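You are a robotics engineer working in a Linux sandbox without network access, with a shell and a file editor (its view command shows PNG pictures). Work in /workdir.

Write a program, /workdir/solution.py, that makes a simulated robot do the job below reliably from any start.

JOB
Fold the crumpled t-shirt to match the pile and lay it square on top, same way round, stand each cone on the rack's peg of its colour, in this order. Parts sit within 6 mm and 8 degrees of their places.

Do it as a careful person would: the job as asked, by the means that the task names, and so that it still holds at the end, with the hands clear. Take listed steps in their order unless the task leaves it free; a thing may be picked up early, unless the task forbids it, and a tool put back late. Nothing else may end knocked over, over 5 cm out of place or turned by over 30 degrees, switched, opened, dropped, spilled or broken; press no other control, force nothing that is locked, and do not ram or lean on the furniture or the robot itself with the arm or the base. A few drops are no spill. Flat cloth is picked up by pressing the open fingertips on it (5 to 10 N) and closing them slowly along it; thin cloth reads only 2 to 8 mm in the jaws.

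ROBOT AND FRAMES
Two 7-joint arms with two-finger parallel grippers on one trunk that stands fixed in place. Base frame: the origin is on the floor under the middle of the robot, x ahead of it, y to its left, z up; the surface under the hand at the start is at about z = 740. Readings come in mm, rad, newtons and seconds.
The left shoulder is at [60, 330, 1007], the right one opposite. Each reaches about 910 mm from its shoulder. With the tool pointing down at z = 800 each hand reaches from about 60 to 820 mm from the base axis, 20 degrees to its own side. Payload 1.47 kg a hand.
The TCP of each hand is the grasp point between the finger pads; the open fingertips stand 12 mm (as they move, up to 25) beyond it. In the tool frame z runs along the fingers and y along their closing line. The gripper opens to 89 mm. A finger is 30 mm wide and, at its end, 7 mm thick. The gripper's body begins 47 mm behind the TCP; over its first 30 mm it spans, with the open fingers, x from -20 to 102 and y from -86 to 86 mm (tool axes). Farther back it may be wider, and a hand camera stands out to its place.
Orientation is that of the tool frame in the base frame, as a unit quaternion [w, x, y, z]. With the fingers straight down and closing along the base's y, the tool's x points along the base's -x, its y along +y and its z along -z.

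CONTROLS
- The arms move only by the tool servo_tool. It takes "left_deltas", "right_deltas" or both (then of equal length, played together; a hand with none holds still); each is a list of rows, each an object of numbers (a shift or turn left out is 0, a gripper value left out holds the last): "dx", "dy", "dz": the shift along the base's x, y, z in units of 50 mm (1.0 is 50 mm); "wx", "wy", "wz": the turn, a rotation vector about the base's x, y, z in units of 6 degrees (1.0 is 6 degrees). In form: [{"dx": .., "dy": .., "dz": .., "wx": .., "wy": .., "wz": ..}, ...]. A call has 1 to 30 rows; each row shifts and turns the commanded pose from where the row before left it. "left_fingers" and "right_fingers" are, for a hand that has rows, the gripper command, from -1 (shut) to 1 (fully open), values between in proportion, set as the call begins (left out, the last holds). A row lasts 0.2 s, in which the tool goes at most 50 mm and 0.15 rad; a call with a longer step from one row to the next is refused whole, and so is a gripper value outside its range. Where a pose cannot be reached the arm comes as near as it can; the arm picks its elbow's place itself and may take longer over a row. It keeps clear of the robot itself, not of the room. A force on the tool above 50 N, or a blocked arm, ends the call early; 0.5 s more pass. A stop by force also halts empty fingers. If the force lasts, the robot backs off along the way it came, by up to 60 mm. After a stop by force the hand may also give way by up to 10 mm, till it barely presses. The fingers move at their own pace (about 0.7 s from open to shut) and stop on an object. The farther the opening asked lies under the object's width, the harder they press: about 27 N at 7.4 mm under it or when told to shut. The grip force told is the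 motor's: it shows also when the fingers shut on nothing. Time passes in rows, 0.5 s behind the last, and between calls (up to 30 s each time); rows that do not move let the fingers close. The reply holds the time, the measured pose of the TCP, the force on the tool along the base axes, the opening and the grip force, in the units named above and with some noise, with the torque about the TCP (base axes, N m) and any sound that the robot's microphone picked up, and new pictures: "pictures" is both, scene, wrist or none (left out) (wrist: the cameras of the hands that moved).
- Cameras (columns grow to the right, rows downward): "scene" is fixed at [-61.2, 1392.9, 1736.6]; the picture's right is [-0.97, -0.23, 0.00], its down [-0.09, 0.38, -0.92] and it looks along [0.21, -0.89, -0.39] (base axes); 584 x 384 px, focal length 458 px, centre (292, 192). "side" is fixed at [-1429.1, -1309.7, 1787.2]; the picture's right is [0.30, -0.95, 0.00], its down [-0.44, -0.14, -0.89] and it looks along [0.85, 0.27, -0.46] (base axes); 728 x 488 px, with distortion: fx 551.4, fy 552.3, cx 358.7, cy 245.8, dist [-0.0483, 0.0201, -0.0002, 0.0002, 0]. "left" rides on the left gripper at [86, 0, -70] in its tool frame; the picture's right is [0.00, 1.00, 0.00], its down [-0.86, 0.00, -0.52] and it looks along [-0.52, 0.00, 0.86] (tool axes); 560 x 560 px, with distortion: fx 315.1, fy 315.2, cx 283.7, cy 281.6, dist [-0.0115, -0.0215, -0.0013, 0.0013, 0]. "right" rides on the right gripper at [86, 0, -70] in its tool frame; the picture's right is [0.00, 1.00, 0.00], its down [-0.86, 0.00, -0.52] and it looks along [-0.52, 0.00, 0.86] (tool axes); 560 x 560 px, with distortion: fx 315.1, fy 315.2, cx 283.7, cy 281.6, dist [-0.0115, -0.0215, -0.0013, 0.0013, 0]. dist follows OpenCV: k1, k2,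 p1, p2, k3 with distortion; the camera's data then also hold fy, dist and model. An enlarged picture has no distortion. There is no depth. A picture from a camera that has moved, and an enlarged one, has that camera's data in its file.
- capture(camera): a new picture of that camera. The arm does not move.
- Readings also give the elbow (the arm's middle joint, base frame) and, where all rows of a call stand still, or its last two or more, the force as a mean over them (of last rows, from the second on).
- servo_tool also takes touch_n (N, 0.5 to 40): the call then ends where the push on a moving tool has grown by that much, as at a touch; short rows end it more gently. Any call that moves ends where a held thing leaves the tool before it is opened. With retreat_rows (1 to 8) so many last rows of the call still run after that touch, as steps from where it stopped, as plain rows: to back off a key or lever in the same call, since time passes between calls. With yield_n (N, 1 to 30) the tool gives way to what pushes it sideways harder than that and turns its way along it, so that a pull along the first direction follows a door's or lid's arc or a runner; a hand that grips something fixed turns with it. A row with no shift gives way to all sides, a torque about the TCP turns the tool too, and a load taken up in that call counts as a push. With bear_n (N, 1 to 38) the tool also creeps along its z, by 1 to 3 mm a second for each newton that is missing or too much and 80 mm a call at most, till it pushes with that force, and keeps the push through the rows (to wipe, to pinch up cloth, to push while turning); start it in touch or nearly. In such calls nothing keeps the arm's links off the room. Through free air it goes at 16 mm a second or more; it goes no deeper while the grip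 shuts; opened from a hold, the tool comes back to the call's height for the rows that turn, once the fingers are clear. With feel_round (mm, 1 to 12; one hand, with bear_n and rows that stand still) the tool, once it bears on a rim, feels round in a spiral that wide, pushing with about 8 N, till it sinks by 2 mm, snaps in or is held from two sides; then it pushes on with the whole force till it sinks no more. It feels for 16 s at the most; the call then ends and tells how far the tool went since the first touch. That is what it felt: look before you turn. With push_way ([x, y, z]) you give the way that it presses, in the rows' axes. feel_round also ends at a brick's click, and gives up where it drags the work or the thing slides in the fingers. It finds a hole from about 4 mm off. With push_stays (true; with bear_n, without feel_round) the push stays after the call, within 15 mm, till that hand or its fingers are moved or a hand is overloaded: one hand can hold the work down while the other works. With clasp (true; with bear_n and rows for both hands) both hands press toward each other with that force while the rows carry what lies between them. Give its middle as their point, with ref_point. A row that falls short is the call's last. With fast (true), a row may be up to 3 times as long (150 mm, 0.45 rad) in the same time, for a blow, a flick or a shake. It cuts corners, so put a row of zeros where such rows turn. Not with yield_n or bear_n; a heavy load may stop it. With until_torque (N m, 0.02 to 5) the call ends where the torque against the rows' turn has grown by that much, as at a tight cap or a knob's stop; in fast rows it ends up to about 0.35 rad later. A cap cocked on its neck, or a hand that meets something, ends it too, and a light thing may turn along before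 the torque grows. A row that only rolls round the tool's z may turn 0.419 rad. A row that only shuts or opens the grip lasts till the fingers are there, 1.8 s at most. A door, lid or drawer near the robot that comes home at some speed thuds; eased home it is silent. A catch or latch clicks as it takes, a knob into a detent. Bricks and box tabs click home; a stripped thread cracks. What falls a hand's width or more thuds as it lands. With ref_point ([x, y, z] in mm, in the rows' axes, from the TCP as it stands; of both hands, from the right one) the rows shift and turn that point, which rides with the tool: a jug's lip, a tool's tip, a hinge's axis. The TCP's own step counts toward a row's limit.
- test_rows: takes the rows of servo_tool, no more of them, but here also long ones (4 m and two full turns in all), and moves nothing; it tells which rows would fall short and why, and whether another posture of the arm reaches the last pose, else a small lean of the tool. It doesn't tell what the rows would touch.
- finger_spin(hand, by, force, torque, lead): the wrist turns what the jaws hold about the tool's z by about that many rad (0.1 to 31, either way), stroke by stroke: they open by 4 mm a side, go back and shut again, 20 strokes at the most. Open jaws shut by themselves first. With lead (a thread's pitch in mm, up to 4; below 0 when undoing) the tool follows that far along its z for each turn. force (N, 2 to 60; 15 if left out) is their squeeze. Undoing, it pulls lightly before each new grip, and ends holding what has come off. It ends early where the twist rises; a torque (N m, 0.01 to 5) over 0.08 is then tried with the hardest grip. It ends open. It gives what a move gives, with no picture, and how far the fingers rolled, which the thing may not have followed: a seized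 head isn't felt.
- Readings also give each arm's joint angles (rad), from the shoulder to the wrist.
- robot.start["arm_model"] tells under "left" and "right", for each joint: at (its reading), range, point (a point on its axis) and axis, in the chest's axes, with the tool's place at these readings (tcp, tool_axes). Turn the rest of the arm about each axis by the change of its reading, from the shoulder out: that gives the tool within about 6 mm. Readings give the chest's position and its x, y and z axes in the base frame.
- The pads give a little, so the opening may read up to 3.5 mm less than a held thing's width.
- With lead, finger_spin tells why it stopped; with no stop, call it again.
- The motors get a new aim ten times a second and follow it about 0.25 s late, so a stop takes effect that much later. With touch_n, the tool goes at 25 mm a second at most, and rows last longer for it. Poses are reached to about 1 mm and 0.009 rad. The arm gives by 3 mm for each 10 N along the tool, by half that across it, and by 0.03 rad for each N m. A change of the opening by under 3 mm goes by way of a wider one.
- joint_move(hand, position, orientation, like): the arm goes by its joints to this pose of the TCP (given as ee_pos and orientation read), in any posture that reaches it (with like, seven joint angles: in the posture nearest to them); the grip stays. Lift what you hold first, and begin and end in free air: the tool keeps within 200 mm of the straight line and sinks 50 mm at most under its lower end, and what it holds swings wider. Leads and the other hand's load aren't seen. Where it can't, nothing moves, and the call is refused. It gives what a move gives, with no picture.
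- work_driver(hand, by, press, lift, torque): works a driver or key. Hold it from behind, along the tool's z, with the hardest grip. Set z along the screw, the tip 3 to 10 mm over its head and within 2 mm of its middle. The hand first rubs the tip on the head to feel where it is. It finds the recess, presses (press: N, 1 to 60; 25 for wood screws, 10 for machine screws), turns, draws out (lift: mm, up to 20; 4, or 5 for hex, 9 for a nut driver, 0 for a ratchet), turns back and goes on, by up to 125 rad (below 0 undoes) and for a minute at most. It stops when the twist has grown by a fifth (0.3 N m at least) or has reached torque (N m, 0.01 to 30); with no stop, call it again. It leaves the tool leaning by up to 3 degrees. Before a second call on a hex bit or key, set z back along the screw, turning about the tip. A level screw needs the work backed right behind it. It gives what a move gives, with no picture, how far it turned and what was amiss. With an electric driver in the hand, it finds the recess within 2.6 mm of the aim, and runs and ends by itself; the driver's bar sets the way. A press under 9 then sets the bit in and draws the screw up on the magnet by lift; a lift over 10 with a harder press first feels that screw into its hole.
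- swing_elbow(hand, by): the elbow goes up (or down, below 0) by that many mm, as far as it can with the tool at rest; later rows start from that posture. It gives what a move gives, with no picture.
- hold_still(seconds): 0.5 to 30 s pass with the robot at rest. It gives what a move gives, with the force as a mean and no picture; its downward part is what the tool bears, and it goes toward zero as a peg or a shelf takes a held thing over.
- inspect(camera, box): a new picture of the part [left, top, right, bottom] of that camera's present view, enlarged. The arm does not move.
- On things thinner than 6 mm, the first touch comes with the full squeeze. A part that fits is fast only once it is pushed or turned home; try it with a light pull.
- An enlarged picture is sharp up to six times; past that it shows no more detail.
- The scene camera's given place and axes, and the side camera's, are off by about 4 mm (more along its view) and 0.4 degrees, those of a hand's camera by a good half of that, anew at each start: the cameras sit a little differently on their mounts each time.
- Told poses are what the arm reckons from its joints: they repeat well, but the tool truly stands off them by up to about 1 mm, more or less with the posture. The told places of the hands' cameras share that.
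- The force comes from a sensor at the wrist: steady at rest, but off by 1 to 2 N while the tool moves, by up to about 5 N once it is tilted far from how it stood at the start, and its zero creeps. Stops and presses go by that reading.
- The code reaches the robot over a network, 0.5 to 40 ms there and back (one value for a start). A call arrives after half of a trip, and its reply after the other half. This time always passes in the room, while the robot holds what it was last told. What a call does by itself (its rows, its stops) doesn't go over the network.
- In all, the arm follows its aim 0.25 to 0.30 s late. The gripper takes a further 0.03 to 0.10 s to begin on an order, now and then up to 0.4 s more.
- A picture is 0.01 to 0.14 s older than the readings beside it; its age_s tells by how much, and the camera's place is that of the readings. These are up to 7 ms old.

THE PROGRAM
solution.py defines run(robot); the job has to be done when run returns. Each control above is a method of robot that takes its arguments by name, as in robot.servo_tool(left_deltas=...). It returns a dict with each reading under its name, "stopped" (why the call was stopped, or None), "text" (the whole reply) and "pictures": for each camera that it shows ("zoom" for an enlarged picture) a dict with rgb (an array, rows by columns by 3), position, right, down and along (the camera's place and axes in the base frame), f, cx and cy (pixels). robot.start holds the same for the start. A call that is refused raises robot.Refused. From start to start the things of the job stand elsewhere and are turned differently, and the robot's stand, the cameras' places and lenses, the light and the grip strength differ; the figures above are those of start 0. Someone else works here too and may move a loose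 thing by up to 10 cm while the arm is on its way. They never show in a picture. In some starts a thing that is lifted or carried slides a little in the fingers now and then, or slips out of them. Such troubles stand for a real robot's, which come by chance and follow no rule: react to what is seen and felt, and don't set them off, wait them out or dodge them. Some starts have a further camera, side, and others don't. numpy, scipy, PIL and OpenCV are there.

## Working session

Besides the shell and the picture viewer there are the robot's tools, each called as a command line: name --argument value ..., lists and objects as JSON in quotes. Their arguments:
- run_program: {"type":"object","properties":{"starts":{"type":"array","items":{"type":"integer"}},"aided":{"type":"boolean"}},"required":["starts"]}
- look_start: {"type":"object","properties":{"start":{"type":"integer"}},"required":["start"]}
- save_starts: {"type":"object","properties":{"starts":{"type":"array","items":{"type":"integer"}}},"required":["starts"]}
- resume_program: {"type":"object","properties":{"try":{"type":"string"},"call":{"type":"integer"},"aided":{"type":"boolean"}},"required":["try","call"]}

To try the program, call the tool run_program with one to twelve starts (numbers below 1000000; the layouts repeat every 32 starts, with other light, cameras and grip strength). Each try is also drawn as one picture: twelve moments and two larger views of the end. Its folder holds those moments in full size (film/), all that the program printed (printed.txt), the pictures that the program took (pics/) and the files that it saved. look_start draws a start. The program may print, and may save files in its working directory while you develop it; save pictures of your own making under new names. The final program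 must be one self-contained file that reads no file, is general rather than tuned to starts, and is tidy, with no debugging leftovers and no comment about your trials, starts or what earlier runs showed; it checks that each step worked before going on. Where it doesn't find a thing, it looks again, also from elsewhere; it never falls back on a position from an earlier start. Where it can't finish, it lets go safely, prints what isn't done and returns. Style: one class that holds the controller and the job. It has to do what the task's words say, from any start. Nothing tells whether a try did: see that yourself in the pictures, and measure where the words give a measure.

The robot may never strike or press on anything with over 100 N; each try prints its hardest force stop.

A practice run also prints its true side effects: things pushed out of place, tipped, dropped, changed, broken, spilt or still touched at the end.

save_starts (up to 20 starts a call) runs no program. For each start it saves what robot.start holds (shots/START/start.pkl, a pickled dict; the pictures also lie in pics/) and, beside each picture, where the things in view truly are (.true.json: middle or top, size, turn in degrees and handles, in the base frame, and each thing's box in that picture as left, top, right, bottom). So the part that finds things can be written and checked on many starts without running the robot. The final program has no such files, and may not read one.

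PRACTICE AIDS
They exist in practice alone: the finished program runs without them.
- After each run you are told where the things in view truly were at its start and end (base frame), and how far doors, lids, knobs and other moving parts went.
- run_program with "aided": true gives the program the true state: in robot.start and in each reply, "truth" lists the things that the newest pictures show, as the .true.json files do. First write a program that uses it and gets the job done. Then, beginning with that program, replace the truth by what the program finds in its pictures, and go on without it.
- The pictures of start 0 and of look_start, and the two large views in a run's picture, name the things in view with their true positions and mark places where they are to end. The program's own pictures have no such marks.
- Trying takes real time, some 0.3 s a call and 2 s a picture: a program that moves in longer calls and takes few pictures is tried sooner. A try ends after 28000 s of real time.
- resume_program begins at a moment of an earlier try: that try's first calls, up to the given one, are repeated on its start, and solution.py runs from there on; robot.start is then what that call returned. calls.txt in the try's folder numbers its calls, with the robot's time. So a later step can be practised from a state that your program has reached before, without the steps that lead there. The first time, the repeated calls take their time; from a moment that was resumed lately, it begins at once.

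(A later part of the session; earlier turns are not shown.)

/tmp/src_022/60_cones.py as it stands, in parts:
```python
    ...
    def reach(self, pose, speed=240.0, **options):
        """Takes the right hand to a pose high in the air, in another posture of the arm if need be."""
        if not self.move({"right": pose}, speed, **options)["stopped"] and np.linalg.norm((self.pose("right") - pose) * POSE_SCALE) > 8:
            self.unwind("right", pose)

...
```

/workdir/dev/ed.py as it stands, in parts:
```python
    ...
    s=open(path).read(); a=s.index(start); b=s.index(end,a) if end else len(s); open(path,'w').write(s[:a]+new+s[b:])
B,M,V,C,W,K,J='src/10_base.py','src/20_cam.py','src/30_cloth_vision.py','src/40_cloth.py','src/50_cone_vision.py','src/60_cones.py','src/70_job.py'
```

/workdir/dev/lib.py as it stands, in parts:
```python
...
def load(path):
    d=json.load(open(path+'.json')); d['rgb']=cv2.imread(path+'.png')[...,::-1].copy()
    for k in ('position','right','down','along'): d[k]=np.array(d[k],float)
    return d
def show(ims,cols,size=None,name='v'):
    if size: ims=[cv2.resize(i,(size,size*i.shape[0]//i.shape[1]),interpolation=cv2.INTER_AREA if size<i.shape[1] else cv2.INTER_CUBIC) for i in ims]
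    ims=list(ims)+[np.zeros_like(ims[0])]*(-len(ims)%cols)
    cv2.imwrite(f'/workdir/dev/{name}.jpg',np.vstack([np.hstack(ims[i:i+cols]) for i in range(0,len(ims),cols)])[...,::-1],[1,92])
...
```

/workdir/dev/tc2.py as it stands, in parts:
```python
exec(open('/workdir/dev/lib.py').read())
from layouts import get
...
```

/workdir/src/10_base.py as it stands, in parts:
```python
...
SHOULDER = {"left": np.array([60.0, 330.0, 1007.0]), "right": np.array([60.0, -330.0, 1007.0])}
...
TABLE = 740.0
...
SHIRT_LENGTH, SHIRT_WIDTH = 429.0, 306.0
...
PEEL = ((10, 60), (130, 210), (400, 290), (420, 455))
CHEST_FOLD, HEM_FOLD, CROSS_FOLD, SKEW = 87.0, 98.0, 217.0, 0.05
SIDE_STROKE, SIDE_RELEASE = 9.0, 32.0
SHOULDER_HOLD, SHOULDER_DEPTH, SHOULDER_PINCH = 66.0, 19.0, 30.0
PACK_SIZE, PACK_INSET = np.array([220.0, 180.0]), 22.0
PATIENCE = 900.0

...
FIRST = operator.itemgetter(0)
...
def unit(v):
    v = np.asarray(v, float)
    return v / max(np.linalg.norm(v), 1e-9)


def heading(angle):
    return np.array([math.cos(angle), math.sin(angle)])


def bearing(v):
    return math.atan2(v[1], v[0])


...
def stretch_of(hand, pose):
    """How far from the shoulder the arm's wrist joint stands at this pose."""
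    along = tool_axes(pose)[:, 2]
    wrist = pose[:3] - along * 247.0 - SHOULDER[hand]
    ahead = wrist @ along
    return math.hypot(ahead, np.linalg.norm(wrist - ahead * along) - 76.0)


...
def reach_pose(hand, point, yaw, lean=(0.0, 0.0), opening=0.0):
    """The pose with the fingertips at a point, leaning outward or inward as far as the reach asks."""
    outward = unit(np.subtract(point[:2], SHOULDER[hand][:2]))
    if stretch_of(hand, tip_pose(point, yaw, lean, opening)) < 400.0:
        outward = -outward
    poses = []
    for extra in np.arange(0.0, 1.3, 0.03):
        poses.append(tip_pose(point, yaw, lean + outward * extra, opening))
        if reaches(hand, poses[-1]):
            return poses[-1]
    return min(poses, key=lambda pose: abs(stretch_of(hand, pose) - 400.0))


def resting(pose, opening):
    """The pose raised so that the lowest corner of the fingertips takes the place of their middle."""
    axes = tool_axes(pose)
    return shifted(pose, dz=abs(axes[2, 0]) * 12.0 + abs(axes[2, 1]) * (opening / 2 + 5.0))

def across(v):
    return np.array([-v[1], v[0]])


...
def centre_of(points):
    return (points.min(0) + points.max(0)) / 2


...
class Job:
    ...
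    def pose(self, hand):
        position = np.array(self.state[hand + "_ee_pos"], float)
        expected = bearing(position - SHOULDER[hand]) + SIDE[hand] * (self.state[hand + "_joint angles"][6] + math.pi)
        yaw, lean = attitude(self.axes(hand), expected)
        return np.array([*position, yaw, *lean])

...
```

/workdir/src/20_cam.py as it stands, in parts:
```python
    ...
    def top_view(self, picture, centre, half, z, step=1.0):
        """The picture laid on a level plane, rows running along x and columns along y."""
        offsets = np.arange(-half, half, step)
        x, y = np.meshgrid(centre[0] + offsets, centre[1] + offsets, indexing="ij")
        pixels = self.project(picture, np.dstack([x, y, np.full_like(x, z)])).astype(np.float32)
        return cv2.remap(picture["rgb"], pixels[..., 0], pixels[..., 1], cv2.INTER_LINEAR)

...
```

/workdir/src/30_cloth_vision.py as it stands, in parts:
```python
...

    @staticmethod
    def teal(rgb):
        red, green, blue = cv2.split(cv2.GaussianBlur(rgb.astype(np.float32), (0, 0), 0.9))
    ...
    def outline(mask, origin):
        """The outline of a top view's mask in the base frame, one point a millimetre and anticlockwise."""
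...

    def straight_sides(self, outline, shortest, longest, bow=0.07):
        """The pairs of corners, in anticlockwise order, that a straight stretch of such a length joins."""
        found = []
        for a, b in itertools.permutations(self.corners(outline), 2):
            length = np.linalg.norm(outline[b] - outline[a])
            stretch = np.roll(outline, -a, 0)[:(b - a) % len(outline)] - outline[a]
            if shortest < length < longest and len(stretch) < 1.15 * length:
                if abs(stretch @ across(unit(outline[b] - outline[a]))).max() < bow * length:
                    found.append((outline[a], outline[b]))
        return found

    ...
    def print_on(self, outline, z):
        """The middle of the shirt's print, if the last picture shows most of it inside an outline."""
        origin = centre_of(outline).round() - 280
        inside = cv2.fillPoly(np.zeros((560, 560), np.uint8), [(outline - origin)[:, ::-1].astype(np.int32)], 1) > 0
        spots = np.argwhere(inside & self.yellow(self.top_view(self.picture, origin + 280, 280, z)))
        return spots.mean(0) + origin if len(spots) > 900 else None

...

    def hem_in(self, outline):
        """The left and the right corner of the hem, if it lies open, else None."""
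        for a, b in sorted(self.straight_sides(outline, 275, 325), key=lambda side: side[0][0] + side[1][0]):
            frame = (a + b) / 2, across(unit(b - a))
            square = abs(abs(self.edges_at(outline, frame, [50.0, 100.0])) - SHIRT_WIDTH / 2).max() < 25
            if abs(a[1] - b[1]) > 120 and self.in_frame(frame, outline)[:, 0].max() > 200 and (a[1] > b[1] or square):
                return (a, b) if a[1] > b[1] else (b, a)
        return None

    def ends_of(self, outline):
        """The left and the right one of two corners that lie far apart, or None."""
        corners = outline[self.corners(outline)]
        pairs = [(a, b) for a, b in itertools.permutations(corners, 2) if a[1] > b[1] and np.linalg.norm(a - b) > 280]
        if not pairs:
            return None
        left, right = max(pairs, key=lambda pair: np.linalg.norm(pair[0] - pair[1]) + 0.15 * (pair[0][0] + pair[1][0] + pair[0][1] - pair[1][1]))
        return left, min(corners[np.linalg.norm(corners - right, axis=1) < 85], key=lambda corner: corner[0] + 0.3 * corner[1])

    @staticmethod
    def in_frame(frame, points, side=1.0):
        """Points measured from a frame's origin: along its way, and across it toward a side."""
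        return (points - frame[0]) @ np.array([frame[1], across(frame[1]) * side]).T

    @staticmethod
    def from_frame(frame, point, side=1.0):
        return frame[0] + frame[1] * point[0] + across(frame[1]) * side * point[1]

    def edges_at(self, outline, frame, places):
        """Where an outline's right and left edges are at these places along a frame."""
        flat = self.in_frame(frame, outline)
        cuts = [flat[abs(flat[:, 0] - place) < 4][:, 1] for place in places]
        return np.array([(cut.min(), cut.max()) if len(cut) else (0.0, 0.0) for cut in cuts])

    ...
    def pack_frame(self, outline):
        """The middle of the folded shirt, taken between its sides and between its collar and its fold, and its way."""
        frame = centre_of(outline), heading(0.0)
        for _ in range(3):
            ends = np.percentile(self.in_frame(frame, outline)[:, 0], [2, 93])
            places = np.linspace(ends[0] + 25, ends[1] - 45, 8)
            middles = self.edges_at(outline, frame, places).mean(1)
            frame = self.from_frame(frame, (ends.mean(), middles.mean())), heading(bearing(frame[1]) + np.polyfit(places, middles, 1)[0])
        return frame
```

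View /workdir/dev/v.jpg

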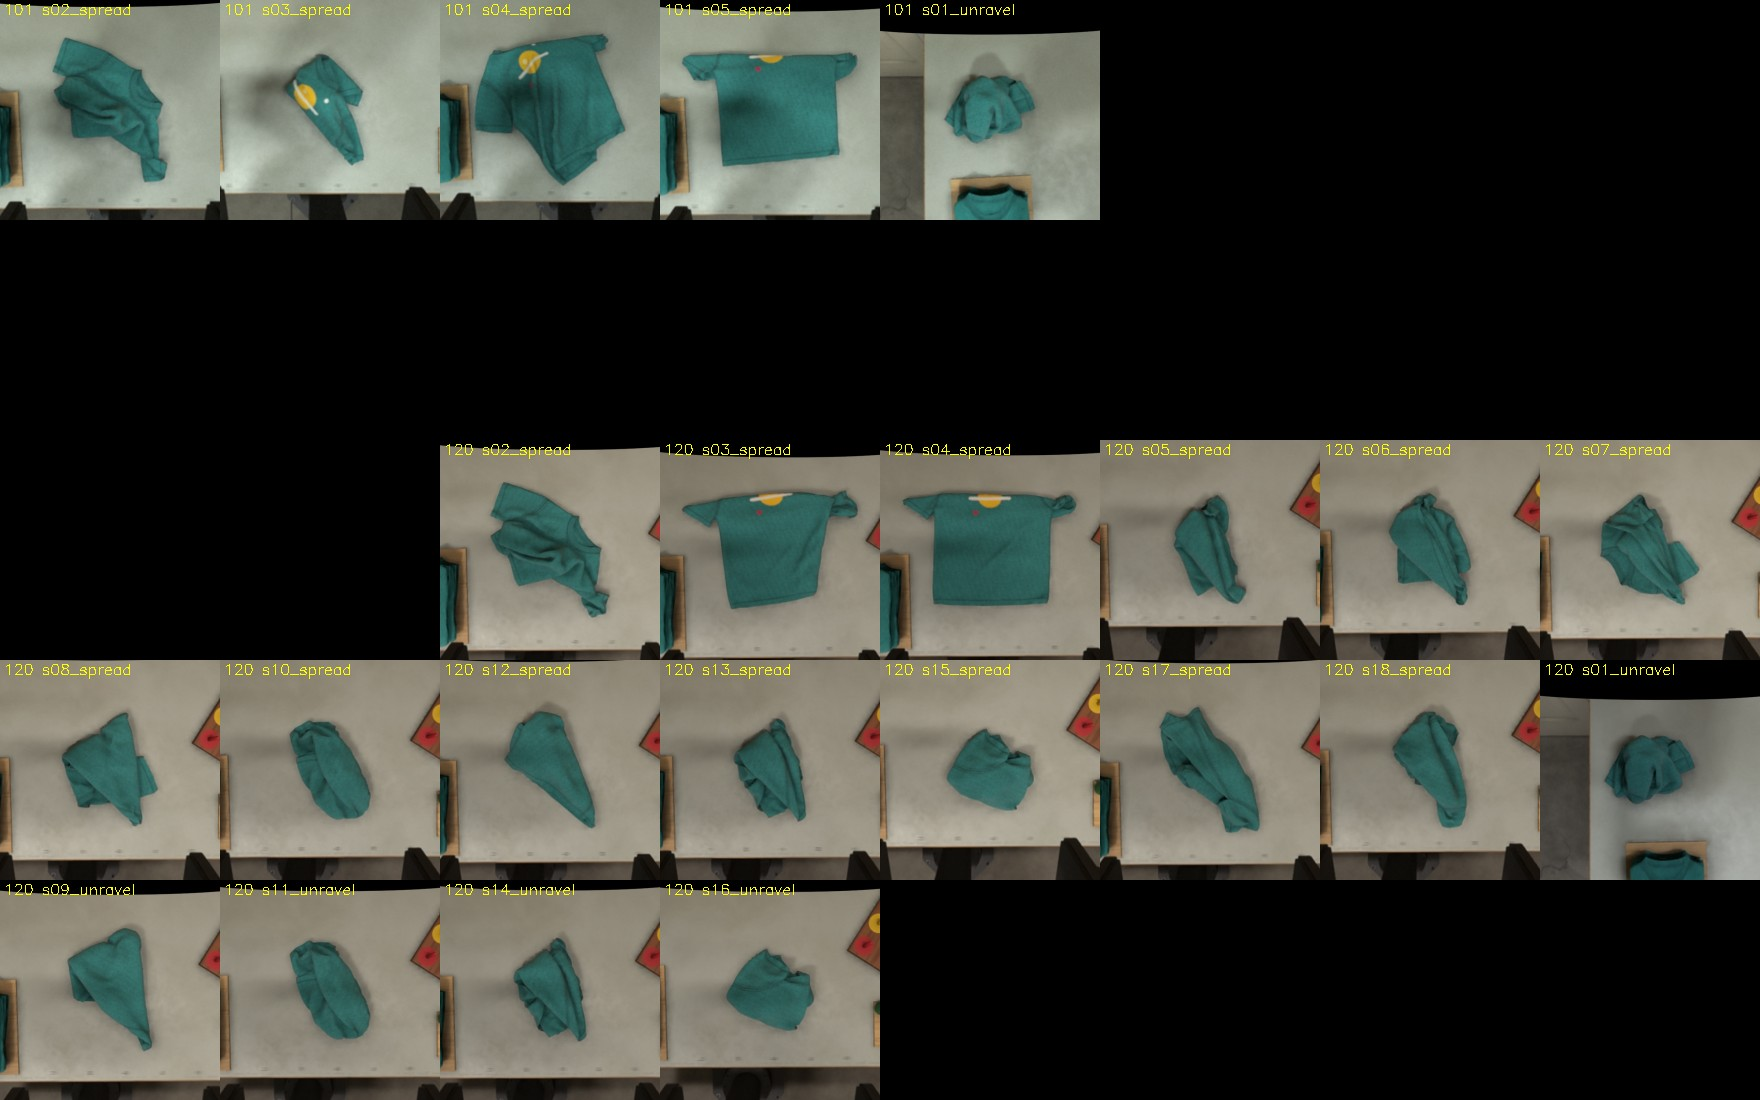

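```bash
cd /workdir; cp -r src /tmp/src_023; cat dev/ed.py; python3 - <<'E'
exec(open('dev/ed.py').read())
def rep(path, old, new):
    s=open(path).read(); assert s.count(old)==1,(path,old,s.count(old)); open(path,'w').write(s.replace(old,new))
B='src/10_base.py'; V='src/30_cloth_vision.py'; C='src/40_cloth.py'; Jb='src/70_job.py'
rep(B,"87.0, 98.0, 217.0, 0.05","86.0, 98.0, 220.0, 0.1")
rep(B,"66.0, 19.0, 30.0","72.0, 21.0, 34.0\nSHOULDER_SLACK = 8.0")
rep(B,"PATIENCE = 900.0","PATIENCE = 1000.0")
rep(B,'''    return min(poses, key=lambda pose: abs(stretch_of(hand, pose) - 400.0))
''','''    return min(poses, key=lambda pose: abs(stretch_of(hand, pose) - 400.0))


def drawn_in(hand, pose):
    """The level shift toward the shoulder that brings a pose within the arm's reach."""
    return unit(SHOULDER[hand][:2] - pose[:2]) * max(0.0, stretch_of(hand, pose) - 641.0)
''')
rep(V,'''    def straight_sides(self, outline, shortest, longest, bow=0.07):''','''    def straight_sides(self, outline, shortest, longest, bow=0.07, sharp=0.6):''')
rep(V,"itertools.permutations(self.corners(outline), 2):\n            length","itertools.permutations(self.corners(outline, least=sharp), 2):\n            length")
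s=open(V).read(); a=s.index("    def hem_in("); b=s.index("    @staticmethod\n    def in_frame")
s=s[:a]+'''    def hem_in(self, outline):
        """The corners of the hem, if it lies open, for the left and the right hand; else None."""
        for a, b in sorted(self.straight_sides(outline, 275, 325), key=lambda side: side[0][0] + side[1][0]):
            edges = self.edges_at(outline, ((a + b) / 2, across(unit(b - a))), [50.0, 100.0, 200.0])
            if abs(abs(edges[:2]) - SHIRT_WIDTH / 2).max() < 29 and np.ptp(edges[2]) > 200:
                # Of a hem that points at the robot either hand can take either corner; the print has to end underneath.
                face_up = self.print_on(outline, TABLE + 3) is not None
                return (a, b) if (a[1] > b[1] if abs(a[1] - b[1]) > 120 else face_up) else (b, a)
        return None

    def ends_of(self, outline):
        """The left and the right one of two corners that lie far apart, the sleeves if they show; else None."""
        corners = outline[self.corners(outline)]
        pairs = [(a, b) for a, b in itertools.permutations(corners, 2) if a[1] > b[1] and np.linalg.norm(a - b) > 350]
        if not pairs:
            return None
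        left, right = max(pairs, key=lambda pair: np.linalg.norm(pair[0] - pair[1]) + 0.15 * (pair[0][0] + pair[1][0] + pair[0][1] - pair[1][1]))
        cuffs = [min(cuff, key=FIRST) for cuff in self.straight_sides(outline, 70, 112, 0.13, 0.95)]
        if cuffs and min(map(FIRST, cuffs)) < min(left[0], right[0]) - 140:
            cuff = min(cuffs, key=FIRST)
            sleeve = max(left, right, key=lambda end: np.linalg.norm(end - cuff))
            return (cuff, sleeve) if cuff[1] > sleeve[1] else (sleeve, cuff)
        return left, min(corners[np.linalg.norm(corners - right, axis=1) < 85], key=lambda corner: corner[0] + 0.3 * corner[1])

'''+s[b:]
open(V,'w').write(s)
rep(V,'''taken between its sides and between its collar and its fold, and its way."""''','''taken between its sides and from its fold, and its way."""''')
rep(V,'''            frame = self.from_frame(frame, (ends.mean(), middles.mean())), heading(bearing(frame[1]) + np.polyfit(places, middles, 1)[0])
''','''            slope, offset = np.polyfit(places, middles, 1)
            middle = ends[0] + PACK_SIZE[0] / 2 - 4
            frame = self.from_frame(frame, (middle, offset + slope * middle)), heading(bearing(frame[1]) + slope)
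''')
E
cat > /tmp/t3.py <<'E'
exec(open('/workdir/dev/lib.py').read())
S=pickle.load(open('/tmp/states.pkl','rb'))
ims=[]
for run,n,pile,edge,lane,p,o in S:
    if n.startswith('s01') or 'lay2' in n or 'fold_sl' in n: continue
    J.picture=p; h=J.hem_in(o); e=None if h else J.ends_of(o)
    c=centre_of(o).round(); top=J.top_view(p,c,280,743).copy()
    for q,col in zip(h or e or (), ((255,0,0),(0,0,255))):
        cv2.circle(top,tuple((q-c+280)[::-1].astype(int).tolist()),14,col,-1 if h else 4)
    top=top[::-1,::-1].copy(); cv2.putText(top,run+' '+n[:3],(5,40),0,1.3,(255,255,0),3); ims.append(top)
print(len(ims)); show(ims,13,140)
E
python3 /tmp/t3.py
```

```text
def sub(path, old, new):
    s=open(path).read(); assert s.count(old)==1, (path, old, s.count(old)); open(path,'w').write(s.replace(old,new))
def cut(path, start, end, new):
    s=open(path).read(); a=s.index(start); b=s.index(end,a) if end else len(s); open(path,'w').write(s[:a]+new+s[b:])
B,M,V,C,W,K,J='src/10_base.py','src/20_cam.py','src/30_cloth_vision.py','src/40_cloth.py','src/50_cone_vision.py','src/60_cones.py','src/70_job.py'
102
```

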